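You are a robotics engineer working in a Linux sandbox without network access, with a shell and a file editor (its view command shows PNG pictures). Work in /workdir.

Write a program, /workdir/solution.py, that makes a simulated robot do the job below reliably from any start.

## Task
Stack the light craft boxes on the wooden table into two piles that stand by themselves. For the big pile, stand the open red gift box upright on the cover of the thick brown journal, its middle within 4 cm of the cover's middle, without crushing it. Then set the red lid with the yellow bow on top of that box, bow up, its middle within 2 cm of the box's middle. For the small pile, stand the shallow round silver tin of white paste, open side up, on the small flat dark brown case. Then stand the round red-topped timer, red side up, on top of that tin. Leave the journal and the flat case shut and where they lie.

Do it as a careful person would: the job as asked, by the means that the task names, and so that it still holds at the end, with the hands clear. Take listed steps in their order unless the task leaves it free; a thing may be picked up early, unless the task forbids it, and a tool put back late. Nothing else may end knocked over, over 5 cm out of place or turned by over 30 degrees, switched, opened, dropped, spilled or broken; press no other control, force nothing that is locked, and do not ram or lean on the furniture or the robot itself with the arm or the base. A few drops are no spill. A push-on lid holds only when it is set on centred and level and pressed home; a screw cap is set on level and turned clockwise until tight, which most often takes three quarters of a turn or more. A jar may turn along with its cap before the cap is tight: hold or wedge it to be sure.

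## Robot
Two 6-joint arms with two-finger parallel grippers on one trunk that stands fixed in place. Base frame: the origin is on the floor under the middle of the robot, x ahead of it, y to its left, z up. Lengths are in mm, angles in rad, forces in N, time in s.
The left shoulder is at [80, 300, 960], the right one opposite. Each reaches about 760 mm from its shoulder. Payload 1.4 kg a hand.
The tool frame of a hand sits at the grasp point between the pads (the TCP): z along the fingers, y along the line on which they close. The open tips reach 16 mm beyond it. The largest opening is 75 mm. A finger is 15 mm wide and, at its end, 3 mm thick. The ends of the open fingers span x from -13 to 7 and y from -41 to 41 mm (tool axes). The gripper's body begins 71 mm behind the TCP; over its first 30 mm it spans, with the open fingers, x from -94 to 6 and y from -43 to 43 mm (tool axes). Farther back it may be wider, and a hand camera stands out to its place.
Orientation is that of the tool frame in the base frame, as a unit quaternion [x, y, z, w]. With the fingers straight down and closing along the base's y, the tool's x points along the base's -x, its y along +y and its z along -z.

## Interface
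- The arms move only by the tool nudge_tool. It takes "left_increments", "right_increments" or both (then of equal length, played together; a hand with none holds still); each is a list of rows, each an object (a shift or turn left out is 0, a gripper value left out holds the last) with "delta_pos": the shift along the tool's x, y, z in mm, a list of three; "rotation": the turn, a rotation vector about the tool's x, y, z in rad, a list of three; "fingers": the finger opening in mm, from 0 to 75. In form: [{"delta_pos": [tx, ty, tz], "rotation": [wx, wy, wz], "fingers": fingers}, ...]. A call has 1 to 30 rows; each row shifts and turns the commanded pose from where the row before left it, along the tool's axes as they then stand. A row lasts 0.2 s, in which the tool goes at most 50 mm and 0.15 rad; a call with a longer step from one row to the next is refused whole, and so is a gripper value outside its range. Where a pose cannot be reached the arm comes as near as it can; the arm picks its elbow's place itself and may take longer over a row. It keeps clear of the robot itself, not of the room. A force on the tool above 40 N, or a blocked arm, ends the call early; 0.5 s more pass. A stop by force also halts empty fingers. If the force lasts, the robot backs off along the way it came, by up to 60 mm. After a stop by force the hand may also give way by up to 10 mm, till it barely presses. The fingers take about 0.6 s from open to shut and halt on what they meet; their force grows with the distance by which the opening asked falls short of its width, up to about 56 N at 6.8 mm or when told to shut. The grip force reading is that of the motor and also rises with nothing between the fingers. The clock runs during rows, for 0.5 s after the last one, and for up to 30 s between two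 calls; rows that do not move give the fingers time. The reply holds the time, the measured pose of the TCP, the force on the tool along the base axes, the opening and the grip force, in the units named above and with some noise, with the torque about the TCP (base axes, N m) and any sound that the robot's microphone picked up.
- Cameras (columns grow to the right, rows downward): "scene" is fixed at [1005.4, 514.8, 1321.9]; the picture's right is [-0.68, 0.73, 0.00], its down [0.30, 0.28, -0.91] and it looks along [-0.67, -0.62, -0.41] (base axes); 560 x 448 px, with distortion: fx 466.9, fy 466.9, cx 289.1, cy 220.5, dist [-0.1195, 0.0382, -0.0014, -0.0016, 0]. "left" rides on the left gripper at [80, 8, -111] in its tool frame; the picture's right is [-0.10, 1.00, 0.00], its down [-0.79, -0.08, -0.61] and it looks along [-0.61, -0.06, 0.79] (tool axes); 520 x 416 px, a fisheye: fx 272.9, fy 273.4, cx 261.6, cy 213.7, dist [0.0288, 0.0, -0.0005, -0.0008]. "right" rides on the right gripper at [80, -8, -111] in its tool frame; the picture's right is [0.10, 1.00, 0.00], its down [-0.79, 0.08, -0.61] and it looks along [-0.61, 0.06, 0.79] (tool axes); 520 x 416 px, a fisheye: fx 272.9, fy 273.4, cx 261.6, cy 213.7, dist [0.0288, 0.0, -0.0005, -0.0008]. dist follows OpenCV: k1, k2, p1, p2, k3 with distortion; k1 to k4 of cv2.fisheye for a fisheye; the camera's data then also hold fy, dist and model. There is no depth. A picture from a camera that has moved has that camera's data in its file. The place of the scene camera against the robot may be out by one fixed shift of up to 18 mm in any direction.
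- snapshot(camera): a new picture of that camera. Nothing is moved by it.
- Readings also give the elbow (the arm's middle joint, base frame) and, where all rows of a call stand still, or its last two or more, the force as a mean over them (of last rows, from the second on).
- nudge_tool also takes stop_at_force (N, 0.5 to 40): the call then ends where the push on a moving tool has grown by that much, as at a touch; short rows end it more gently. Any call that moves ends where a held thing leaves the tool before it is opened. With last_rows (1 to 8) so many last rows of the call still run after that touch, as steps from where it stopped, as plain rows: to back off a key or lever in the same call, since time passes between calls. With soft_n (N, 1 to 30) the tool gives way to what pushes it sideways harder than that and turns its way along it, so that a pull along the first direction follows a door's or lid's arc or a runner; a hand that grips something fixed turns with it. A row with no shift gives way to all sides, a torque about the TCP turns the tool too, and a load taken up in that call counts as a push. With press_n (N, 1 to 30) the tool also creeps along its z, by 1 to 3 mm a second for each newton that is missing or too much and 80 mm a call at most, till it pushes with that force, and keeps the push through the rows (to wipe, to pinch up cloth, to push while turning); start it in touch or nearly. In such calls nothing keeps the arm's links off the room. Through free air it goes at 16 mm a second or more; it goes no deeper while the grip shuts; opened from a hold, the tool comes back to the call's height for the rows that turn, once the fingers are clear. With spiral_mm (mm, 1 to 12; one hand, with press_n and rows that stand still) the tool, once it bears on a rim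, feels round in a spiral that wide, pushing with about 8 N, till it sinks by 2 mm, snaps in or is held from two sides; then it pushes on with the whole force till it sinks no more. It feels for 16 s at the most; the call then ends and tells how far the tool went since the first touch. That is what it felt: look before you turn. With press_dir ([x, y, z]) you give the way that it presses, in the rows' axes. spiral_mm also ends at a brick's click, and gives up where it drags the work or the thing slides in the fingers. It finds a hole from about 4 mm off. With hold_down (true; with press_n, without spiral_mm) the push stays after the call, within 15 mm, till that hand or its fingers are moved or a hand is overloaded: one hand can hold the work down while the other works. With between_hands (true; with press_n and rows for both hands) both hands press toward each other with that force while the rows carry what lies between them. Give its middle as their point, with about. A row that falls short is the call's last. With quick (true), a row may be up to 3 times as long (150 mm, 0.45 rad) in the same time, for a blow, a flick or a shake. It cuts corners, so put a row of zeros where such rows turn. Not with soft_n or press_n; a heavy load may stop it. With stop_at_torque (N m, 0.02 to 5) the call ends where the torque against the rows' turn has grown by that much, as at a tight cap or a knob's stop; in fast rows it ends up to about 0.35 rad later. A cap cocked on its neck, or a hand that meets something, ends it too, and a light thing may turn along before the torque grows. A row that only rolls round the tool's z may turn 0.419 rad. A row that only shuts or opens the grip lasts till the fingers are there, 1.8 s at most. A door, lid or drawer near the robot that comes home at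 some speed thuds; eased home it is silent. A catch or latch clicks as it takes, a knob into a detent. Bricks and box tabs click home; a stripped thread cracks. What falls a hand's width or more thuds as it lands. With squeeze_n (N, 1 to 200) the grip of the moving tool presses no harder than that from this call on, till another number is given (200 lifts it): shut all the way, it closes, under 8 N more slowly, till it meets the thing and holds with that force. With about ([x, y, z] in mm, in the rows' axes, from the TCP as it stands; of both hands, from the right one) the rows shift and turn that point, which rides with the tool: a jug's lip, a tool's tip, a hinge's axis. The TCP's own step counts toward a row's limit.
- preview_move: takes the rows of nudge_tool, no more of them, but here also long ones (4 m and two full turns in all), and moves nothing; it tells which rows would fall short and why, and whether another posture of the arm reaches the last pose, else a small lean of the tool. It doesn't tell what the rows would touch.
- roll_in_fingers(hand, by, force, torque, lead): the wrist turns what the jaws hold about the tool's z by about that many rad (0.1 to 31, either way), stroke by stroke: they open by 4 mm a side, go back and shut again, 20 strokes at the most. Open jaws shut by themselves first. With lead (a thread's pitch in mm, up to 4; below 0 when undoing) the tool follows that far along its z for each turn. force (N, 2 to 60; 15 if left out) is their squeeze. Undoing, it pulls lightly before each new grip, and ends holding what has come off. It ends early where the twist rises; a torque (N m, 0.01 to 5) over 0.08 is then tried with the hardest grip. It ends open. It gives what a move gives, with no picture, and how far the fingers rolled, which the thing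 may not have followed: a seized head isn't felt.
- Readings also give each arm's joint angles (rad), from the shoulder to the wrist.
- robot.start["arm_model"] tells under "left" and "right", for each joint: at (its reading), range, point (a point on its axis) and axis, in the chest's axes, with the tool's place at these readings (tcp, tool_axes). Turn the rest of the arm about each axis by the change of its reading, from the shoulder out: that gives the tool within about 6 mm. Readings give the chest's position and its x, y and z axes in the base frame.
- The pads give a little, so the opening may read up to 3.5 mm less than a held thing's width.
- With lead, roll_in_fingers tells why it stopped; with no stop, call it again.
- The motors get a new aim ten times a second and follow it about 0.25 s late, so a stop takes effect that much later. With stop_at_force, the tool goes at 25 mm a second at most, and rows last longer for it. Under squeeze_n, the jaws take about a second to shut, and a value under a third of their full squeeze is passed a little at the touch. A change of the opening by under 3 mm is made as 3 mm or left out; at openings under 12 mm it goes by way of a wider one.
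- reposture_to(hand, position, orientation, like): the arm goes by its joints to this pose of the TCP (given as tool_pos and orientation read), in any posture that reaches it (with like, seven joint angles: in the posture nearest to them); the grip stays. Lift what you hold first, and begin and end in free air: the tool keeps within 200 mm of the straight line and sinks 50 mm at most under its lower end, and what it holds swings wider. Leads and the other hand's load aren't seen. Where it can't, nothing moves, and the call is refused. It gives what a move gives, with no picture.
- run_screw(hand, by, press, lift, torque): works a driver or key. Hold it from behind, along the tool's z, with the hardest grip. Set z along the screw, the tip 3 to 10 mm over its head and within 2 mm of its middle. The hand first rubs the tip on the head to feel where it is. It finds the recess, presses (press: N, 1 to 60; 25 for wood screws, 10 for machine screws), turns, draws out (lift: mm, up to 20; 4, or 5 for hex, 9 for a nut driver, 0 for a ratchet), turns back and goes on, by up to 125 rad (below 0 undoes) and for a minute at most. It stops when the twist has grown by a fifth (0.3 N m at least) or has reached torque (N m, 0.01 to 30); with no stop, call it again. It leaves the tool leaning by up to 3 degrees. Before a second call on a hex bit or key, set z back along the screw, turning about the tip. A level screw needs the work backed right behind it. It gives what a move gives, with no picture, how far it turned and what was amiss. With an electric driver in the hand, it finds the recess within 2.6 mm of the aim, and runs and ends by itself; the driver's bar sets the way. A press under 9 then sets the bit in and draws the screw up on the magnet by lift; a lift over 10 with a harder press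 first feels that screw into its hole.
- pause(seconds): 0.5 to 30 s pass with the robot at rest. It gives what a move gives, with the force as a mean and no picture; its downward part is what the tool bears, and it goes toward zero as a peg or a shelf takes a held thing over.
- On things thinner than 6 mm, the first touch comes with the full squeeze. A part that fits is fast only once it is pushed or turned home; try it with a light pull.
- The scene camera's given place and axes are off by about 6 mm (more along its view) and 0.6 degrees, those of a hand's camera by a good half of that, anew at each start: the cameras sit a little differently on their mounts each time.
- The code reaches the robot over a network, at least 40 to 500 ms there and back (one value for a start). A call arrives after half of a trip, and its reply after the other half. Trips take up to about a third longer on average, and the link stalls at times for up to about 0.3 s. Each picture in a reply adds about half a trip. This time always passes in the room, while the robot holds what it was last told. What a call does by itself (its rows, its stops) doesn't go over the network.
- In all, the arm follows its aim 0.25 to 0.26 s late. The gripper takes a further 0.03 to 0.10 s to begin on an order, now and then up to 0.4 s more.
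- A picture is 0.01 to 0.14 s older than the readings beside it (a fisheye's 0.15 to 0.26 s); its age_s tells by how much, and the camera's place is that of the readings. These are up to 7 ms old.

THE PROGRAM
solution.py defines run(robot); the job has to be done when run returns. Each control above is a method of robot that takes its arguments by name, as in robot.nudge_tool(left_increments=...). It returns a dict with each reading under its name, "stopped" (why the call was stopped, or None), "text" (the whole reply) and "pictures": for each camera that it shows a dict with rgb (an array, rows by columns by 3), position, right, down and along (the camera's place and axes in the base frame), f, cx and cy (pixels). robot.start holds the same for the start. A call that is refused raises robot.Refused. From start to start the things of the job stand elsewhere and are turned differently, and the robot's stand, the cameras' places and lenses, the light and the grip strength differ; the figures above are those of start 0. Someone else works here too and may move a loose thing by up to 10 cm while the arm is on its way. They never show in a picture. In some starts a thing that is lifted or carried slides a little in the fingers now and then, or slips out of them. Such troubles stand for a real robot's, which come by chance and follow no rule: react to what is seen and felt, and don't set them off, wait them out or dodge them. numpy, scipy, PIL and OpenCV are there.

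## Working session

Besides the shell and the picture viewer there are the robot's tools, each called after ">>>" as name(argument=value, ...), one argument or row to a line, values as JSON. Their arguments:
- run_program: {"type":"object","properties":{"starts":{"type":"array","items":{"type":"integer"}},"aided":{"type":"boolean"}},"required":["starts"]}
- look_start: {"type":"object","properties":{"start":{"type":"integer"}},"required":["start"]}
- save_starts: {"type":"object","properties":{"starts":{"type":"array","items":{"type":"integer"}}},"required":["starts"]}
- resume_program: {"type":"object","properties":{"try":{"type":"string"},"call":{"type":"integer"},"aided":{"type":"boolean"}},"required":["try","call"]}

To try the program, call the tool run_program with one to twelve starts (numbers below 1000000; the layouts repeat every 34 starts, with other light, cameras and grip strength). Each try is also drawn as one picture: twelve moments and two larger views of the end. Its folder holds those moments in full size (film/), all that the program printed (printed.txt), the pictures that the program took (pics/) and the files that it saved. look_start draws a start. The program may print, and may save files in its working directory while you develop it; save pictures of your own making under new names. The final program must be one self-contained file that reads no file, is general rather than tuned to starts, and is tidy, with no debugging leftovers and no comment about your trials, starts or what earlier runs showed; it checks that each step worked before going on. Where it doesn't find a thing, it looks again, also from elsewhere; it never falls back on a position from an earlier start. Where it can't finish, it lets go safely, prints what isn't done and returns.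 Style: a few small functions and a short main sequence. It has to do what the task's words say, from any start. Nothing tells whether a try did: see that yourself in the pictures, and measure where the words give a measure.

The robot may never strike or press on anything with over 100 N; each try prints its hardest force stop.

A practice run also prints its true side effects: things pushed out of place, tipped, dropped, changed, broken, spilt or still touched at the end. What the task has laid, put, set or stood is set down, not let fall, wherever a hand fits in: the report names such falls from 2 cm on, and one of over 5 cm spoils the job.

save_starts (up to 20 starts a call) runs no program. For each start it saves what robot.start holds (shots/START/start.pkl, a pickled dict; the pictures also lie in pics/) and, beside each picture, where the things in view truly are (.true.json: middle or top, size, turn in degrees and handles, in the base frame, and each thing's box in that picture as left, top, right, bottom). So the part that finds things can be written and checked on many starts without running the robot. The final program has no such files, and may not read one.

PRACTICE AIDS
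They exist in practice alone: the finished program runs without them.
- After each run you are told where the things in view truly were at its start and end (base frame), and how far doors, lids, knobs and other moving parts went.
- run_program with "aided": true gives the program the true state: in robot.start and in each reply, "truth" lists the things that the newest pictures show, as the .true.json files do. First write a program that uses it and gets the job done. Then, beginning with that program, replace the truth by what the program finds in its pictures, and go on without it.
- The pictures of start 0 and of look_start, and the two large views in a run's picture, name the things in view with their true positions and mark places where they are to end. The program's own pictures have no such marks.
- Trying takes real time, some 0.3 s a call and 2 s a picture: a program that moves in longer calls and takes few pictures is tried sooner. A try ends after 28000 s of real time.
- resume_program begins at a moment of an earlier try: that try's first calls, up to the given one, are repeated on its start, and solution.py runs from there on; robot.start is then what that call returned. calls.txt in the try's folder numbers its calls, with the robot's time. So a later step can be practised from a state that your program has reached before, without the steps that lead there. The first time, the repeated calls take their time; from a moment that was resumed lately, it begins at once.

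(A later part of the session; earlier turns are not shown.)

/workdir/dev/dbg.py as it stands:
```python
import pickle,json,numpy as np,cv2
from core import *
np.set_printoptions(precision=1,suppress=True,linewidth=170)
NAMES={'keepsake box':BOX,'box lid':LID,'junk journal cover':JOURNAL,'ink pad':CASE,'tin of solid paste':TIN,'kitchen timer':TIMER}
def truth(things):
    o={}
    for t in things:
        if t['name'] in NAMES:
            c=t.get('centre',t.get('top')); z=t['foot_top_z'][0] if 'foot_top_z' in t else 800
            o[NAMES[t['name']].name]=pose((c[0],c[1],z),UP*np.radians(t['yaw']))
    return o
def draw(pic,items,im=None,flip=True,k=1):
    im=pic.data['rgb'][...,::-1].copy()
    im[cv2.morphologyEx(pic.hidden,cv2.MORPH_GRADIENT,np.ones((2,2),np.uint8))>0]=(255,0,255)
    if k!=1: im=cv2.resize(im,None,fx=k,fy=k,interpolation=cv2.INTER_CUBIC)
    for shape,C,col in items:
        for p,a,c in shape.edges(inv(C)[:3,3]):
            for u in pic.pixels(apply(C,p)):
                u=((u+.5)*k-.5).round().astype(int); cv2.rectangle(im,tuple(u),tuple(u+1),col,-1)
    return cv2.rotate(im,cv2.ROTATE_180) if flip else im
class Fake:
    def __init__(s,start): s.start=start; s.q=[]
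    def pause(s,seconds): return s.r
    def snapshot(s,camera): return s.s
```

```bash
cd /workdir; ls; ls dev; cat dev/core.py
```

```text
dev
pics
runs
shots
solution.py
start0
__pycache__
ba.pkl
ba.py
cam_004_start0.pkl
cam_004_start2.pkl
cam_004_start34.pkl
core.py
core_old.py
dbg.py
err.py
errfit.py
exp1.py
exp2.py
exp3.py
exp4.py
exp5.py
fing.py
kin.py
lay.py
m.png
m2.png
mont.py
ortho.py
sc0.png
sc12.png
sc24.png
sh.py
state.pkl
t1.py
t2.py
t3.py
t4.py
t5.py
vis0.py
wrap.py
z.py
zoom.png
"""Stack the craft boxes into two piles.

The right hand builds the big pile and the left hand the small one. Each finds the things by
fitting their outlines to its own camera's pictures, which also shows how far its joint
readings are off.

Lengths are in mm; headings, tilts and symmetries are in degrees, other angles in rad.
Poses are 4 x 4 matrices in the base frame. A thing's origin is the middle of its foot.
"""
from collections import namedtuple
from itertools import product

import cv2
import numpy as np
from numpy.linalg import inv, norm
from scipy.linalg import block_diag
from scipy.spatial.transform import Rotation

TABLE = 800.0
UP = np.array([0.0, 0.0, 1.0])


class Trouble(Exception):
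    """A step did not work."""


# ---------------------------------------------------------------- geometry

def pose(shift=(0, 0, 0), turn=(0, 0, 0)):
    result = np.eye(4)
    result[:3, :3] = Rotation.from_rotvec(turn).as_matrix()
    result[:3, 3] = shift
    return result


def level_pose(point, heading):
    return pose(point, UP * np.radians(heading))


def tool_pose(point, heading, tilt):
    """Fingers that lean from straight down by `tilt` toward `heading` and close level."""
    return level_pose(point, heading) @ pose(turn=(0, np.radians(180 - tilt), 0))


def apply(frame, points):
    return points @ frame[:3, :3].T + frame[:3, 3]


def raised(frame, height):
    return pose(UP * height) @ frame


def turn_between(a, b):
    return Rotation.from_matrix(a[:3, :3].T @ b[:3, :3]).as_rotvec()


def blend(a, b, share):
    result = a @ pose(turn=turn_between(a, b) * share)
    result[:3, 3] += (b[:3, 3] - a[:3, 3]) * share
    return result


def heading_of(frame):
    return np.degrees(np.arctan2(frame[1, 0], frame[0, 0]))


def wrap(angle, period=360):
    return (angle + period / 2) % period - period / 2


def apart(a, b):
    return norm((a - b)[:2, 3])


# ---------------------------------------------------------------- the arm's links

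UPPER_ARM, FOREARM, CROOK = 264.0, 252.3, 0.2405
LOWEST = np.array([-2.5, -1.5, 0.0, -1.49, -1.49, -1.98])
HIGHEST = np.array([2.5, 2.0, 2.97, 1.49, 1.49, 1.98])


def arm_base(side):
    return np.array([60.0, 300.0 * side, 960.0])


def joints(tool, side):
    """The six joint angles for a tool pose, and by how much the arm could stretch further."""
    x, y, z = tool[:3, :3].T
    wrist = tool[:3, 3] - 166.1 * z - 44.1 * x - arm_base(side)
    swing = np.arctan2(wrist[1], wrist[0])
    out, left = pose(turn=UP * swing)[:3, :2].T
    pitch = np.arctan2(z @ out, z[2]) % (2 * np.pi)
    r, h = wrist @ out - 20 - 74.1 * np.sin(pitch), wrist[2] - 74.1 * np.cos(pitch)
    bend = np.arccos(np.clip((r * r + h * h - UPPER_ARM ** 2 - FOREARM ** 2) / (2 * UPPER_ARM * FOREARM), -1, 1))
    shoulder = np.arctan2(r, h) - np.arctan2(FOREARM * np.sin(bend), UPPER_ARM + FOREARM * np.cos(bend))
    hinge = np.cos(pitch) * out - np.sin(pitch) * UP
    angles = [swing, shoulder, bend + CROOK, pitch - shoulder - bend - CROOK,
              np.arcsin(z @ left), np.arctan2(-y @ hinge, x @ hinge)]
    return np.array(angles), UPPER_ARM + FOREARM - np.hypot(r, h)


def forward(angles, side):
    swing, shoulder, elbow, wrist, yaw, roll = angles
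    return (pose(arm_base(side), UP * swing) @ pose((20, 0, 0), (0, shoulder, 0))
            @ pose(UP * UPPER_ARM, (0, elbow - CROOK, 0)) @ pose(UP * FOREARM, (0, wrist + CROOK, 0))
            @ pose(UP * 74.1, (-yaw, 0, 0)) @ pose(turn=UP * roll) @ pose((44.1, 0, 166.1)))


def corrected(tool, error, side):
    """The pose that errors of the six joints and a sag make of `tool`."""
    angles = joints(tool, side)[0]
    return raised(forward(angles + error[:6], side) @ inv(forward(angles, side)) @ tool, error[6])


# ---------------------------------------------------------------- shapes

# `size` and `corner` give a thing's bounds, `top` the height at which the next one rests on it and
# `period` its symmetry (0: round). edges(eye) lists (points, directions, cue) of the lines along
# which a colour cue steps; `patches` are the (points, cue) by which it is searched for.
Shape = namedtuple("Shape", "name size corner top period edges patches")


def oblong(length, width, z, corner=0.0, centre=(0, 0)):
    arcs = np.linspace(0, np.pi / 2, 2 + int(corner / 3)) if corner else [0]
    return np.array([(centre[0] + sx * (length / 2 - corner + corner * np.cos(a)),
                      centre[1] + sy * (width / 2 - corner + corner * np.sin(a)), z)
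                     for sx in (1, -1) for sy in (1, -1) for a in arcs])


def block(length, width, height, corner=0.0):
    return np.vstack([oblong(length, width, z, corner) for z in (0, height)])


def ring(diameter, z):
    return oblong(diameter, diameter, z, diameter / 2)


def outline(points, eye, step=3.0):
    """Points along the outline of a convex set as seen from `eye`, and its clockwise direction."""
    ahead = points.mean(0) - eye
    across = np.cross(ahead, (0.3, 0.5, 0.1))
    axes = np.array([across, np.cross(ahead, across), ahead])
    seen = (points - eye) @ (axes / norm(axes, axis=1)[:, None]).T
    flat = seen[:, :2] / np.maximum(seen[:, 2:], 1)
    hull = cv2.convexHull(flat.astype(np.float32), returnPoints=False)[:, 0]
    corners, sights = points[hull], seen[hull] / norm(seen[hull], axis=1)[:, None]
    sides = np.roll(corners, -1, 0) - corners
    lengths = norm(np.roll(sights, -1, 0) - sights, axis=1) * norm(ahead) + 1e-9
    ends = np.cumsum(lengths)
    way = np.arange(step / 2, ends[-1], step)
    k = np.searchsorted(ends, way)
    share = 1 - (ends[k] - way) / lengths[k]
    return corners[k] + sides[k] * share[:, None], sides[k] / norm(sides[k], axis=1)[:, None]


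def edge(points, eye, cue, keep=None):
    """The outline of a convex set, or that part of it for which keep(x, y, z) holds."""
    points, along = outline(points, eye)
    kept = keep(*points.T) if keep else slice(None)
    return points[kept], along[kept], cue


BOX_BODY, BOX_MOUTH = block(130, 130, 97), oblong(126.5, 126.5, 97)
LID_BODY = np.vstack([oblong(s, s, z, c) for s, z, c in [(139, 0, 5), (139, 25.7, 5), (136, 29.3, 3.5), (129, 30.8, 0)]])
RIBBON = oblong(18.8, 139, 30.4)
LABEL, SPINE = oblong(80.5, 55.5, 37, centre=(12, 25)), oblong(26, 200, 37, centre=(-60.8, 0))
CASE_BODY = block(109.5, 71.5, 15.5)
TIN_RIM, TIMER_BAND = ring(71.8, 24), ring(62, 35.7)
TIMER_CAP = np.vstack([ring(61, 50.2), ring(61, 51.6), ring(56.6, 57), ring(46, 59.3)])


def box_edges(eye):
    if eye[2] < 101:
        return [edge(BOX_BODY, eye, "red", lambda x, y, z: np.minimum(abs(x), abs(y)) > 12)]
    return [edge(BOX_BODY, eye, "red", lambda x, y, z: (z < 96) & (np.minimum(abs(x), abs(y)) > 12)),
            edge(BOX_MOUTH, eye, "pale")]


def lid_edges(eye):
    body = edge(LID_BODY, eye, "red", lambda x, y, z: abs(x) > 12)
    if eye[2] - 30 < 0.2 * norm(eye):
        return [body]
    return [body, edge(RIBBON, eye, "not red", lambda x, y, z: abs(abs(y) - 44) < 20)]


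def journal_edges(eye):
    return [edge(LABEL, eye, "light"), edge(SPINE, eye, "white")]


def case_edges(eye):
    return [edge(CASE_BODY, eye, "dark")]


def near_side(eye):
    return lambda x, y, z: x * eye[0] + y * eye[1] > 0


def tin_edges(eye):
    """The rim hides the paste's near edge. Its far edge lies lower, and in shadow under the hand."""
    paste = np.where(near_side(eye)(*TIN_RIM.T)[:, None], TIN_RIM, TIN_RIM * (0.967, 0.967, 0.83))
    return [edge(paste, eye, "white", near_side(eye) if norm(eye) < 160 else None)]


def timer_edges(eye):
    """Seen from low down, the cap's top mirrors the room."""
    cap = edge(TIMER_CAP, eye, "red", (lambda x, y, z: z < 57) if eye[2] - 60 < 0.25 * norm(eye) else None)
    return [cap, edge(TIMER_BAND, eye, "white", near_side(eye))]


BOX = Shape("box", (130, 130, 97), 0, 71, 90, box_edges, [(BOX_MOUTH, "not red"), (BOX_MOUTH, "pale")])
LID = Shape("lid", (139, 139, 31), 5, 31, 180, lid_edges, [(LID_BODY, "red"), (RIBBON, "not red")])
JOURNAL = Shape("journal", (150, 200, 37), 0, 37, 360, journal_edges, [(LABEL, "light"), (SPINE, "white")])
CASE = Shape("case", (110, 72, 15), 0, 15, 180, case_edges, [(CASE_BODY, "dark")])
TIN = Shape("tin", (72, 72, 24), 36, 21, 0, tin_edges, [(ring(70, 22), "white"), (ring(70, 22), "pale")])
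TIMER = Shape("timer", (62, 62, 60), 31, 60, 0, timer_edges, [(ring(62, 54), "red")])
SHAPES = [LID, BOX, TIMER, TIN, CASE, JOURNAL]

# One finger, from its gripping face outward: its hull, and the straight edges that its camera sees.
FINGER = np.array([(9, 0, 17), (9, 3, 17), (-5, 0, 17), (-15, 0, 4), (9, 21, -48),
                   (9, 21, -62), (9, 0, -62), (-58, 0, -62), (-58, 21, -62)], float)
FINGER_EDGES = np.array([[(-45.4, 0, -43.0), (-18.3, 0, -1.6)], [(8.6, 1.7, 11.1), (8.6, 5.0, -7.4)],
                         [(8.9, 6.9, -16.5), (9.0, 18.2, -43.9)]])
PALM = np.array(list(product((-94, 9), (-55, 55), (-56, -125))), float)
# Points on the open fingers, the palm and the camera, which have to clear the things.
HAND_POINTS = np.vstack([np.linspace((x, 41 * s, 16), (x_back, 60 * s, -56), 7)
                         for s in (1, -1) for x, x_back in [(8, 8), (-6, -55)]]
                        + [PALM, list(product((65, 95), (-26, 0, 26), (-108, -135)))])


def distance_to(shape, place, points):
    """How near the points come to a thing."""
    half = np.array(shape.size) / 2
    beyond = abs(apply(inv(place), points) - UP * half[2]) - half
    beside = norm(np.maximum(beyond[:, :2] + shape.corner, 0), axis=1) - shape.corner
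    return np.hypot(np.maximum(beside, 0), np.maximum(beyond[:, 2], 0)).min()


# ---------------------------------------------------------------- pictures

class Picture:
    """A fisheye picture with its colour cues and a mask of what is hidden."""

    def __init__(self, data):
        self.data = data
        self.colour = cv2.GaussianBlur(data["rgb"].astype(np.float32), (0, 0), 0.7)
        r, g, b = np.moveaxis(self.colour + 8, 2, 0)
        grey = (r + g + b) / 3
        red = (r - 2 * g + b) / grey
        self.cues = {"red": red, "not red": -red, "light": np.log(grey), "dark": -np.log(grey),
                     "white": np.log(b), "pale": np.log(b / r)}
        rows, columns = np.indices(grey.shape)
        self.hidden = (np.hypot(columns - data["cx"], rows - data["cy"]) > 1.05 * data["f"]).astype(np.uint8)

    def pixels(self, points):
        d, k = self.data, self.data["dist"]
        radius = norm(points[..., :2], axis=-1, keepdims=True) + 1e-9
        angle = np.arctan2(radius, points[..., 2:])
        bent = angle * np.polyval([k[3], k[2], k[1], k[0], 1], np.minimum(angle, 1.4) ** 2)
        return points[..., :2] / radius * bent * (d["f"], d["fy"]) + (d["cx"], d["cy"])

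    def hide(self, points, frame):
        """Mask the pixels that a convex set covers; `frame` is its pose in the camera."""
        mask = np.zeros_like(self.hidden)
        rim = self.pixels(apply(frame, outline(points, inv(frame)[:3, 3])[0]))
        cv2.fillPoly(mask, [rim.round().astype(np.int32)], 1)
        self.hidden |= cv2.dilate(mask, np.ones((7, 7), np.uint8))

    @staticmethod
    def sample(image, pixels):
        return cv2.remap(image, pixels.astype(np.float32), None, cv2.INTER_LINEAR, borderMode=cv2.BORDER_REPLICATE)

    def shows(self, pixels):
        return cv2.remap(self.hidden, pixels.astype(np.float32), None, cv2.INTER_NEAREST, borderValue=1) == 0

    def find_edges(self, frame, points, along, cue, reach):
        """Look across a line for the step in its cue: pixels, normals, found, in view."""
        centre = self.pixels(apply(frame, points))
        normal = (self.pixels(apply(frame, points + along / 2)) - centre)[:, ::-1] * (1, -1)
        normal /= norm(normal, axis=1, keepdims=True) + 1e-9
        offsets = np.arange(-reach - 2, reach + 2.1, 0.5)
        line = centre[:, None] + normal[:, None] * offsets[:, None]
        value, shown = self.sample(self.cues[cue], line), self.shows(line)
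        drop = ((value[:, :-4] - value[:, 4:]) * shown[:, 2:-2])[:, 2:-2]
        best = (drop * np.exp(-0.5 * (offsets[4:-4] / reach) ** 2)).argmax(1)
        rows = np.arange(len(best))
        colours = self.sample(self.colour, line)[rows[:, None], best[:, None] + np.arange(9)]
        change = colours[:, -1] - colours[:, 0]
        share = np.einsum("nkc,nc->nk", colours - colours[:, :1], change) / (norm(change, axis=1)[:, None] ** 2 + 1e-6)
        offset = offsets[best + 4] + np.clip(2.25 - share.sum(1) / 2, -1.5, 1.5)
        in_view = shown[:, len(offsets) // 2]
        return centre + normal * offset[:, None], normal, in_view & (drop[rows, best] > 0.1), in_view


# `match` is the share of the lines in view that lies on an edge, `seen` the share that is in view.
Fit = namedtuple("Fit", "values doubt match seen")


def fit(picture, edges, place, doubt, reaches=(14, 10, 7, 5, 3, 2, 2)):
    """Find the values, zero within the covariance `doubt`, for which the pose place(values) in
    the camera lays edges(eye) on the picture's edges."""
    values, prior = np.zeros(len(doubt)), inv(doubt)
    for reach in reaches:
        frame = place(values)
        parts = [(points, *picture.find_edges(frame, points, along, cue, reach))
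                 for points, along, cue in edges(inv(frame)[:3, 3]) if len(points)]
        points, pixels, normals, found, in_view = (np.concatenate(column) for column in zip(*parts))

        def misses(v):
            return np.sum((picture.pixels(apply(place(v), points)) - pixels) * normals, axis=1)

        miss = misses(values)
        slope = np.array([(misses(values + step) - miss) / 1e-4 for step in np.eye(len(values)) * 1e-4]).T
        change = np.zeros(len(values))
        for _ in range(6):
            weight = found * 0.5 / (reach * (1 + (4 * (miss + slope @ change) / reach) ** 2))
            doubt = inv(slope.T * weight @ slope + prior)
            change = -doubt @ (slope.T * weight @ miss + prior @ values)
        values = values + change
    pixels_per_mm = picture.data["f"] / norm(apply(frame, points), axis=1)
    on_edge = found & (abs(misses(values)) < np.maximum(1.2, 0.9 * pixels_per_mm))
    return Fit(values, doubt, on_edge.sum() / max(in_view.sum(), 1), in_view.mean())


def spread(*deviations):
    return np.diag(np.square(deviations))


def candidates(picture, camera, shape, level, count=6):
    """The likeliest poses of a thing that stands at height `level`, from the contrast round its patches."""
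    cell, margin = 4.0, 34
    xs, ys = np.arange(140, 1020, cell), np.arange(-680, 680, cell)
    grid = np.stack([*np.meshgrid(xs, ys, indexing="ij"), np.zeros((len(xs), len(ys)))], -1)
< truncated lines 377-568 >
..."""
        return place @ inv(self.load_pose)


# ---------------------------------------------------------------- finding things

def overview(hand):
    return tool_pose((300, 215 * hand.side, 1100), -8 * hand.side, 25)


def viewpoint(hand, point, distance=260):
    """A pose from which the camera looks down at a point, past the fingertips and as steeply as it can."""
    heading = hand.bearing(pose(point))
    for further, tilt in product((0, 60, 120, 200), (15, 25, 35, 45, 55)):
        eye = point - (distance + further) * tool_pose(0, heading, tilt + 18)[:3, 2]
        tool = tool_pose(eye, heading, tilt) @ pose(-hand.mount[:3, 3])
        if hand.reaches(tool):
            return tool
    return overview(hand)


def note_things(hand, pile, places):
    """From the overview, note where the things of a pile stand, and any others that are not known yet."""
    picture = hand.look()
    for shape in SHAPES:
        if (shape in pile or shape.name not in places) and (place := hand.search(picture, shape, TABLE)) is not None:
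            places[shape.name] = place


def seek(hand, shape, places, levels):
    """Look over the table from one viewpoint after another for a thing at one of the levels."""
    spots = [(470, 150), (450, 330), (680, 130), (450, -30)]
    for tool in [overview(hand)] + [viewpoint(hand, np.array([x, y * hand.side, TABLE]), 340) for x, y in spots]:
        hand.move(tool)
        picture = hand.look()
        for loose, level in product((False, True), levels):
            if (place := hand.search(picture, shape, level, loose)) is not None:
                return place
    raise Trouble(f"the {shape.name} is not to be found")


def find(hand, shape, places, levels=(TABLE,)):
    """Take a close look at a thing; if it is not where it was, seek it first."""
    for _ in range(3):
        guess = places[shape.name] if shape.name in places else seek(hand, shape, places, levels)
        hand.move(viewpoint(hand, guess[:3, 3] + UP * shape.size[2] * 0.7))
        picture = hand.look()
        for attempt in (lambda: hand.locate(picture, shape, [guess]),
                        *(lambda z=level: hand.search(picture, shape, z) for level in levels),
                        lambda: hand.locate(picture, shape, [guess], loose=True)):
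            if (place := attempt()) is not None:
                break
        if place is None:
            places.pop(shape.name, None)
            continue
        places[shape.name] = place
        if apart(place, guess) < 50:
            return place
    raise Trouble(f"the {shape.name} cannot be made out")


# ---------------------------------------------------------------- planning a move

def bow_hold(behind, tilt):
    """Across the bow's near loop, which is turned a little against the lid."""
    return level_pose(0, 8) @ tool_pose((-behind, 0, 49), 0, tilt)


# `holds` are poses of the tool on the thing, those that reach farthest last. `way_in` are steps
# (back, up) from there by which the open fingers come in. `widths` is the range of a good hold.
Grip = namedtuple("Grip", "holds way_in shut squeeze widths lift")
GRIPS = {
    "box": Grip([tool_pose((-15, 64, 89), 0, tilt) for tilt in (50, 55, 60, 64, 68, 72)],
                [(60, 55), (0, 30), (0, 0)], 1.5, 8, (2.2, 6), 115),
    "lid": Grip([bow_hold(26, 60), bow_hold(34, 63)], [(30, 55), (0, 25), (0, 0)], 0, 15, (13, 21), 60),
    "tin": Grip([tool_pose((-4, 0, 21), 0, tilt) for tilt in (30, 38, 46)],
                [(35, 50), (35, 0)], 0, 14, (66, 74), 75),
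    "timer": Grip([tool_pose((-4, 0, 30), 0, tilt) for tilt in (30, 38, 46)],
                  [(35, 60), (35, 0)], 0, 14, (56, 65), 85),
}


def way_in(shape, place, hold):
    return [place @ pose((-back, 0, up)) @ hold for back, up in GRIPS[shape.name].way_in]


def lid_way(box):
    """The lid comes down with its near left corner first and outside the box, slides till its
    skirt lies against the walls there, and then swings level and down."""
    steps = [(-6, 20, 1), (-6, 4, 1), (4, 4, 1), (3, -12, 0.3), (2, -26, 0)]
    return [box @ pose((slide, -slide, 97 + rise), np.radians((-5, -6, 0)) * lean) for slide, rise, lean in steps]


def way_down(shape, base):
    """The last poses of a thing that is put on `base`, the pose of what is to bear it."""
    if shape is LID:
        return lid_way(base)
    top = {"box": JOURNAL, "tin": CASE, "timer": TIN}[shape.name].top
    return [raised(base, top + 22 if shape is BOX else top + 50), raised(base, top)]


def turned(hand, place, period):
    """The poses that look the same as `place`, those first that face away from the arm."""
    options = [place @ level_pose(0, heading) for heading in range(0, 360, period or 15)]
    return sorted(options, key=lambda option: abs(wrap(heading_of(option) - hand.bearing(place))))


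def roomiest(hand, options, tools_for, places, ignore):
    """Of the poses whose tools the arm reaches, an early one that keeps the hand clear of other things, or None."""
    best, best_score = None, -np.inf
    for rank, option in enumerate(options):
        tools = tools_for(option)
        points = np.vstack([apply(tool, HAND_POINTS) for tool in tools])
        room = min([20] + [distance_to(shape, places[shape.name], points)
                           for shape in SHAPES if shape.name in places and shape not in ignore])
        if room > 3 and room - rank > best_score and hand.reaches(*tools):
            best, best_score = option, room - rank
    return best


def plan_pick(hand, shape, hold, places):
    def tools_for(place):
        return way_in(shape, place, hold) + [place @ hold, raised(place @ hold, GRIPS[shape.name].lift)]

    return roomiest(hand, turned(hand, places[shape.name], shape.period), tools_for, places, [shape])


def box_spot(hand, journal):
    """Where the box goes: as near the cover's middle as the hand can later bring the lid."""
    middle = level_pose(journal[:3, 3], hand.bearing(journal))
    for back in range(0, 31):
        spot = middle @ level_pose((-back, 0, 0), -8)
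        box = raised(spot, JOURNAL.top) @ pose((6, 0, 0))
        if hand.reaches(*(lid @ GRIPS["lid"].holds[-1] for lid in lid_way(box))):
            break
    return spot


def plan_put(hand, shape, base, hold, places):
    place = places[base.name]
    if shape is BOX:
        options = [box_spot(hand, place)]
    else:
        options = turned(hand, place, base.period if shape is LID else 0)
    return roomiest(hand, options, lambda spot: [step @ hold for step in way_down(shape, spot)], places, [shape, base])


def plan(hand, shape, base, places):
    """A hold that serves at both ends, and the thing's pose as it is taken; None if there is none."""
    for hold in GRIPS[shape.name].holds:
        if plan_put(hand, shape, base, hold, places) is not None:
            if (place := plan_pick(hand, shape, hold, places)) is not None:
                return hold, place
    return None


# ---------------------------------------------------------------- taking and putting

def pick_up(hand, shape, place, hold, places):
    """Come in with a look on the way and one at the end, grip gently and lift; gives where the thing stood."""
    grip = GRIPS[shape.name]
    hover = way_in(shape, place, hold)[0]
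    hand.move(raised(hover, max(hand.tool[2, 3] - hover[2, 3] - 40, 0) / 2), hover)
    for last in (False, True):
        seen = hand.locate(hand.look(), shape, [place], seen=0.15)
        if seen is None or apart(seen, place) > 20:
            raise Trouble(f"the {shape.name} is no longer where it was")
        place = places[shape.name] = seen
        if not last:
            hand.move(*way_in(shape, place, hold)[1:], stride=12)
            hand.home_in(way_in(shape, place, hold)[-1], (2, 2, 2.5))
    if grip.way_in[-1] != (0, 0):
        hand.home_in(way_in(shape, place, hold)[-1])
        hand.glide(place @ hold)
    hand.home_in(place @ hold, (1.5, 1.5, 2))
    if grip.widths[1] < 60:
        hand.grip(grip.widths[1] + 8)
    hand.grip(grip.shut, grip.squeeze)
    if not grip.widths[0] < hand.opening < grip.widths[1]:
        raise Trouble(f"the fingers missed the {shape.name}")
    hand.load, hand.load_pose = shape, inv(hand.tool) @ place
    hand.move(raised(hand.tool, 25), stride=8)
    return place


def set_down(hand, place):
    """Lower the load till it rests at `place`, let go and draw the fingers back."""
    hand.lower(hand.holding(place))
    let_go(hand)


def let_go(hand):
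    hand.load = None
    hand.grip(min(hand.opening + 40, 75))
    hand.move(raised(hand.tool @ pose(UP * -45), 25), stride=10)
    hand.grip(75)


def sight(hand, base, places, seen=0.4):
    """Check the load, and look past it at the thing that is to bear it."""
    picture = hand.look()
    hand.check_load(picture)
    guess = places[base.name]
    place = hand.locate(picture, base, [guess], seen=seen)
    if place is None:
        place = hand.search(picture, base, guess[2, 3])
    if place is None:
        raise Trouble(f"the {base.name} is no longer where it was")
    places[base.name] = place
    return apart(place, guess) < 20


def aim(hand, shape, base, places):
    spot = plan_put(hand, shape, base, inv(hand.load_pose), places)
    if spot is None:
        raise Trouble(f"the hand cannot bring the {shape.name} to the {base.name}")
    return way_down(shape, spot)


def put_box(hand, places):
    """The box hides half of the picture, so the journal is sighted from its right."""
    journal = places["journal"]
    hand.move(level_pose(journal[:3, 3], hand.bearing(journal)) @ tool_pose((-230, -70, 225), -22, 48))
    sight(hand, JOURNAL, places)
    above, goal = aim(hand, BOX, JOURNAL, places)
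    hand.move(hand.holding(goal @ pose((-150, 0, 75))), hand.holding(above), stride=18)
    hand.check_load(hand.look())
    hand.home_in(hand.holding(above), (2, 2, 6))
    set_down(hand, goal)
    return goal


def put_lid(hand, places):
    above = aim(hand, LID, BOX, places)[0]
    lid = hand.tool @ hand.load_pose
    risen = level_pose((*lid[:2, 3], above[2, 3] + 15), hand.bearing(lid))
    hand.move(hand.holding(risen), hand.holding(raised(above, 8)), stride=18)
    for _ in range(3):
        hand.home_in(hand.holding(above), (2, 2, 3))
        sight(hand, BOX, places, seen=0.08)
        above, outside, against, sunk, goal = aim(hand, LID, BOX, places)
        hand.home_in(hand.holding(above), (1.5, 1.5, 4))
        hand.home_in(hand.holding(outside), (2, 2, 2.5))
        hand.home_in(hand.holding(against), (2, 2, 4))
        hand.glide(hand.holding(sunk))
        if hand.lower(hand.holding(goal)) < 8:
            let_go(hand)
            return goal
        hand.move(hand.holding(raised(goal, 25)), hand.holding(above), stride=8)
    raise Trouble("the lid does not go onto the box")


def put_round(hand, shape, base, places):
    for _ in range(3):
        above = hand.holding(aim(hand, shape, base, places)[0])
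        hand.move(raised(above, max(hand.tool[2, 3] - above[2, 3], 0)), above, stride=18)
        if sight(hand, base, places):
            break
    goal = aim(hand, shape, base, places)[-1]
    hand.move(hand.holding(raised(goal, 14)), stride=12)
    hand.check_load(hand.look())
    hand.home_in(hand.holding(raised(goal, 14)), (1, 1, 5))
    set_down(hand, goal)
    return goal


def turn_lid(hand, places):
    """Turn the lid a quarter turn where it lies, so that its bow points away from the arm."""
    for tilt in (25, 35, 45):
        hold = bow_hold(0, tilt)
        place = plan_pick(hand, LID, hold, places)
        if place is None:
            continue
        turn = level_pose(0, -90 * np.sign(wrap(heading_of(place) + 8 - hand.bearing(place))))
        if hand.reaches(place @ turn @ hold, raised(place @ turn @ hold, 70)):
            place = pick_up(hand, LID, place, hold, places)
            hand.move(*(hand.holding(raised(step, 45)) for step in (place, place @ turn)), stride=15)
            hand.check_load(hand.look())
            places["lid"] = place @ turn
            hand.move(hand.holding(raised(places["lid"], 14)), stride=12)
            hand.home_in(hand.holding(raised(places["lid"], 14)), (2, 2, 5))
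            set_down(hand, places["lid"])
            return
    raise Trouble("the hand cannot take the lid by its bow")


def carry(hand, shape, base, places):
    """Take a thing and put it on its base; if that fails with the thing still in hand, put it back."""
    if (chosen := plan(hand, shape, base, places)) is None:
        if shape is not LID:
            raise Trouble(f"the hand cannot bring the {shape.name} to the {base.name}")
        return turn_lid(hand, places)
    hold, place = chosen
    place = pick_up(hand, shape, place, hold, places)
    lifted = raised(place @ hold, max(TABLE + GRIPS[shape.name].lift - place[2, 3], 40))
    try:
        hand.move(lifted, stride=18)
        if shape is BOX:
            places["box"] = put_box(hand, places)
        elif shape is LID:
            places["lid"] = put_lid(hand, places)
        else:
            places[shape.name] = put_round(hand, shape, base, places)
    except Trouble:
        if hand.load and hand.opening > GRIPS[shape.name].widths[0]:
            hand.move(raised(hand.tool, 25), lifted, hand.holding(raised(place, 20)), stride=15)
            set_down(hand, place)
        raise


# ---------------------------------------------------------------- the job

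def stands_on(shape, base, places):
    if shape.name not in places or base.name not in places:
        return False
    place, under = places[shape.name], places[base.name]
    near = {"box": 36, "lid": 12, "tin": 16, "timer": 9}[shape.name]
    return apart(place, under) < near and abs((place - under)[2, 3] - base.top) < 7 and place[2, 2] > 0.993


def stack(hand, shape, base, places):
    """Put a thing on its base, and try again till a look shows it there."""
    for attempt in range(7):
        try:
            if base.name not in places or attempt == 0:
                find(hand, base, places)
            find(hand, shape, places, (TABLE, places[base.name][2, 3] + base.top))
            if stands_on(shape, base, places):
                return True
            if attempt < 6:
                carry(hand, shape, base, places)
        except Trouble as trouble:
            print(f"Trying again: {trouble}.")
            let_go(hand)
    return False


def run(robot):
    right, left = Hand(robot, "right"), Hand(robot, "left")
    places = {}
    for hand in (right, left):
        hand.move(raised(hand.tool, max(970 - hand.tool[2, 3], 0)), overview(hand))
    for hand, pile in [(right, (JOURNAL, BOX, LID)), (left, (CASE, TIN, TIMER))]:
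        note_things(hand, pile, places)
        for base, shape in zip(pile, pile[1:]):
            if not stack(hand, shape, base, places):
                print(f"Not done: the {shape.name} is not on the {base.name}.")
                break
        hand.move(overview(hand))
```

```bash
cd /workdir/dev; cat wrap.py; cat z.py; cat sh.py; cat lay.py; cat t3.py
```

```text
"""dev wrapper: logs around core"""
import core,pickle,traceback,time,cv2,numpy as np
from core import *
from dbg import draw,truth
np.set_printoptions(precision=1,suppress=True,linewidth=170)
F=None; LOOKS=[]; STATE={'items':[],'pic':None,'n':0,'tag':''}
def log(*a): print(*a,file=F,flush=True)
def flush():
    if STATE['pic'] is not None: cv2.imwrite('v%02d_%s.jpg'%(STATE['n'],STATE['tag']),draw(STATE['pic'],STATE['items']),[1,88])
def rpy(T): return np.degrees(Rotation.from_matrix(T[:3,:3]).as_euler('xyz'))
class Spy:
    def __init__(s,r): s.r=r; s.start=r.start; s.Refused=r.Refused; s.calls=0; s.truth=None
    def __getattr__(s,k):
        def f(**kw):
            s.calls+=1; o=getattr(s.r,k)(**kw)
            if k=='snapshot': s.truth=o.get('truth')
            if k=='nudge_tool':
                m=[l for l in o['text'].split('\n') if not l.startswith(('t:','left_','right_','chest')) and 'joints allow' not in l]
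                if m or o['stopped']: log('   !!',s.calls,o['stopped'],' '.join(m)[:300])
            return o
        return f
import inspect
def hook(cls,name,fn):
    old=getattr(cls,name); setattr(cls,name,lambda *a,**k: fn(old,*a,**k))
def look(old,H):
    flush(); p=old(H); STATE.update(items=[],pic=p,n=STATE['n']+1,tag=inspect.stack()[2].function)
    tr=H.robot.truth
    LOOKS.append(dict(n=STATE['n'],tag=STATE['tag'],hand=H.name,reply={k:v for k,v in H.reply.items() if k!='text'},data=p.data,error=H.error.copy(),doubt=H.doubt.copy(),mount=H.mount,load=H.load and H.load.name,load_pose=H.load_pose,truth=tr,fits=[]))
    log('look',STATE['n'],STATE['tag'],H.name,'call',H.robot.calls,'t%.0f'%H.reply['t'],H.tool[:3,3],'w',H.opening)
    if tr: log('     T',' | '.join('%s %s y%d t%s z%d'%(t['name'][-5:],[int(x) for x in t['centre'][:2]],t['yaw'],t['tilt'],t['foot_top_z'][0]) for t in tr if t['name'] in ({'right':('keepsake box','box lid'),'left':('tin of solid paste','kitchen timer')}[H.name])))
    return p
RES=[]
def match(old,H,pic,shape,guess,loose=False):
    o=old(H,pic,shape,guess,loose); RES.append((o,guess,o[1].values[6:]@inv(H.doubt)@o[1].values[6:])); return o
def locate(old,H,pic,shape,guesses,loose=False,**k):
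    RES.clear(); e=H.error.copy(); guesses=list(guesses); o=old(H,pic,shape,guesses,loose,**k)
    RES.sort(key=lambda r:-r[0][1].match*r[0][1].seen**.3)
    LOOKS[-1]['fits'].append((shape.name,guesses,loose,o))
    txt=' '.join('%.2f/%.2f/%.0f'%(r[0][1].match,r[0][1].seen,r[2]) for r in RES[:3])
    if o is not None:
        STATE['items'].append((shape,inv(H.tool@H.mount)@o,(0,255,0)))
        log('  ',shape.name,'loose'*loose,o[:3,3],rpy(o),'d',(o-guesses[0])[:2,3] if len(guesses)==1 else 'S',txt,'err',np.r_[np.degrees(H.error[1:6]),H.error[6]])
    else:
        (T,r),g,_=RES[0]
        if len(guesses)==1: STATE['items'].append((shape,inv(corrected(H.reading,e+r.values[6:],H.side)@H.mount)@T,(0,0,255)))
        log('  ',shape.name,'loose'*loose,'NONE',len(guesses),T[:3,3],txt)
    return o
LAST={}
def fit_(old,*a,**k): LAST['r']=old(*a,**k); return LAST['r']
def check_load(old,H,pic):
    try: return old(H,pic)
    finally:
        r=LAST['r']; log('   load',H.load.name,r.values[:3],np.degrees(r.values[3:]),'%.2f/%.2f'%(r.match,r.seen),'at',(H.tool@H.load_pose)[:3,3],rpy(H.tool@H.load_pose)); STATE['items'].append((H.load,inv(H.mount)@H.load_pose,(0,255,255)))
def home_in(old,H,tool,*a):
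    c=H.robot.calls
    try: old(H,tool,*a)
    finally: log('   home',H.robot.calls-c,'miss',(H.tool-tool)[:3,3],'turn %.1f'%np.degrees(norm(turn_between(H.tool,tool))),'lead',(H.command-H.reading)[:3,3],'slack %.0f'%joints(H.command,H.side)[1])
def lower(old,H,tool):
    c=H.robot.calls; o=old(H,tool); log('   lower',H.robot.calls-c,'miss',(H.tool-tool)[:3,3],'lead',(H.command-H.reading)[:3,3],'call',H.robot.calls); return o
def grip(old,H,*a):
    old(H,*a)
    if len(a)>1: log('   grip',a,H.opening,H.reply[H.name+'_grasp_force'],'call',H.robot.calls)
def pick_up(old,H,shape,place,hold,places):
    log('PICK',shape.name,'tilt %.0f'%(180-np.degrees(np.arccos(hold[2,2]))),'heading %.0f'%heading_of(place),'bearing %.0f'%H.bearing(place)); return old(H,shape,place,hold,places)
hook(Hand,'look',look);hook(Hand,'match',match);hook(Hand,'locate',locate);hook(core,'fit',fit_);hook(Hand,'check_load',check_load)
hook(Hand,'home_in',home_in);hook(Hand,'lower',lower);hook(Hand,'grip',grip);hook(core,'pick_up',pick_up)
core.print=lambda *a: (print(*a),log('PRINT',*a))
def run(robot):
    global F; F=open('log.txt','w')
    try: core.run(Spy(robot))
    except Exception: traceback.print_exc(file=F); print(traceback.format_exc()[-500:])
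    finally: flush(); F.flush(); pickle.dump(LOOKS,open('looks.pkl','wb'))
# zoomed overlays of chosen looks:  z.py run n,n,n [k] [crop]
import sys,glob
from dbg import *
from mont import mont
SH={s.name:s for s in SHAPES}
def hand_of(L):
    H=Hand.__new__(Hand); H.name=L['hand']; H.side=1 if H.name=='left' else -1; H.reply=L['reply']; H.error=L['error'].copy(); H.doubt=L['doubt'].copy(); H.mount=L['mount']; H.load=SH.get(L['load']); H.load_pose=L['load_pose']; H.command=H.reading
    return H
def pic_of(L,H):
    p=Picture(L['data']); p.hide(PALM,inv(H.mount))
    for side in(1,-1): p.hide((FINGER+(0,H.opening/2,0))*(1,side,1),inv(H.mount))
    return p
def looks(run): return pickle.load(open(sorted(glob.glob(f'/workdir/runs/{run}*'))[-1]+'/looks.pkl','rb'))
def redo(L,k=2,verbose=True):
    H=hand_of(L); p=pic_of(L,H); it=[]
    if H.load:
        try: H.check_load(p)
        except Trouble as t: print(t)
        it.append((H.load,inv(H.mount)@H.load_pose,(0,255,255)))
    for name,g,loose,o in L['fits'][:1]:
        T,r=H.match(p,SH[name],g[0] if o is None else o,loose); it.append((SH[name],inv(corrected(H.reading,H.error+r.values[6:],H.side)@H.mount)@T,(0,255,0)))
        if verbose: print(L['n'],name,'%.2f/%.2f'%(r.match,r.seen),T[:3,3])
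    return draw(p,it,k=k)
if __name__=='__main__':
    A=looks(sys.argv[1]); k=int(sys.argv[3]) if len(sys.argv)>3 else 2
    c=[int(x) for x in sys.argv[4].split(',')] if len(sys.argv)>4 else (0,0,520,416)
    ns=[int(n) for n in sys.argv[2].split(',')]
    mont([redo(A[n-1],k)[c[1]*k:c[3]*k,c[0]*k:c[2]*k] for n in ns],int(sys.argv[5]) if len(sys.argv)>5 else 2,'m.png',labels=ns)
import sys,glob,os
from mont import mont
d=sorted(glob.glob('/workdir/runs/'+sys.argv[1]+'*'))[-1]
f=sorted(glob.glob(d+'/v*.jpg'))
if len(sys.argv)>2 and sys.argv[2]!='all': f=[x for x in f if any(k in os.path.basename(x) for k in sys.argv[2].split(','))]
cols=int(sys.argv[3]) if len(sys.argv)>3 else 3
mont(f,cols,'/workdir/dev/m.png',scale=float(sys.argv[4]) if len(sys.argv)>4 else 1,labels=[os.path.basename(x)[:-4] for x in f])
from dbg import *
import glob
def layout(s):
    o={}
    for f in glob.glob(f'/workdir/shots/{s}/pics/*.true.json'): o.update(truth(json.load(open(f))['things']))
    return o
def rad(p,side): return np.hypot(p[0]-60,p[1]-300*side),np.degrees(np.arctan2(p[1]-300*side,p[0]-60))
if __name__=='__main__':
  for s in range(34):
    o=layout(s); t='%2d'%s
    for n,side,per,off in(('box',-1,90,0),('lid',-1,180,8),('journal',-1,0,0),('tin',1,0,0),('case',1,0,0),('timer',1,0,0)):
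        if n not in o: t+=f' {n} -'; continue
        r,a=rad(o[n][:3,3],side); t+=' | %s r%3d a%3d'%(n,r,a)+(' d%3d'%wrap(heading_of(o[n])+off-a,per) if per else '')
    print(t)
from lay import *
import core,time
d=pickle.load(open('../shots/0/start.pkl','rb')); F=Fake(d); R,L=Hand(F,'right'),Hand(F,'left')
T=tool_pose((500,-100,900),40,50); print(abs(forward(joints(T,-1)[0],-1)-T).max(), R.reaches(overview(R)),L.reaches(overview(L)),R.mount[:3,3])
for s in range(34):
    P=layout(s); t='%2d'%s
    glass=[x['centre'] for f in glob.glob(f'/workdir/shots/{s}/pics/*.true.json') for x in json.load(open(f))['things'] if x['name']=='filling cup']
    for H,sh,b in((R,BOX,JOURNAL),(R,LID,BOX),(L,TIN,CASE),(L,TIMER,TIN)):
        c=plan(H,sh,b,P)
        if c is None:
            t+=f' | {sh.name} NONE'; hold=GRIPS[sh.name].holds[-1]
            if sh is LID:
                ok=[tl for tl in(25,35,45) if plan_pick(H,LID,bow_hold(0,tl),P) is not None]; P['lid']=P['lid']@level_pose(0,90); t+=f'{ok}{plan(H,sh,b,P) is not None}'
        else: hold,pl=c; t+=' | %s t%2.0f h%4.0f'%(sh.name,180-np.degrees(np.arccos(hold[2,2])),wrap(heading_of(pl)-H.bearing(pl)))
        spot=plan_put(H,sh,b,hold,P)
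        if spot is None: t+=' NOPUT'; break
        P[sh.name]=way_down(sh,spot)[-1]; t+='>%3.0f'%wrap(heading_of(spot)-H.bearing(spot))
        if sh is BOX:
            J=P['journal']; t+=' back%2.0f'%apart(spot,J)+' st'+str(int(H.reaches(level_pose(J[:3,3],H.bearing(J))@tool_pose((-230,-70,225),-22,48))))
            if glass: t+=' gl%s'%apply(inv(spot),np.array(glass[0]))[:2].round()
    print(t)
```

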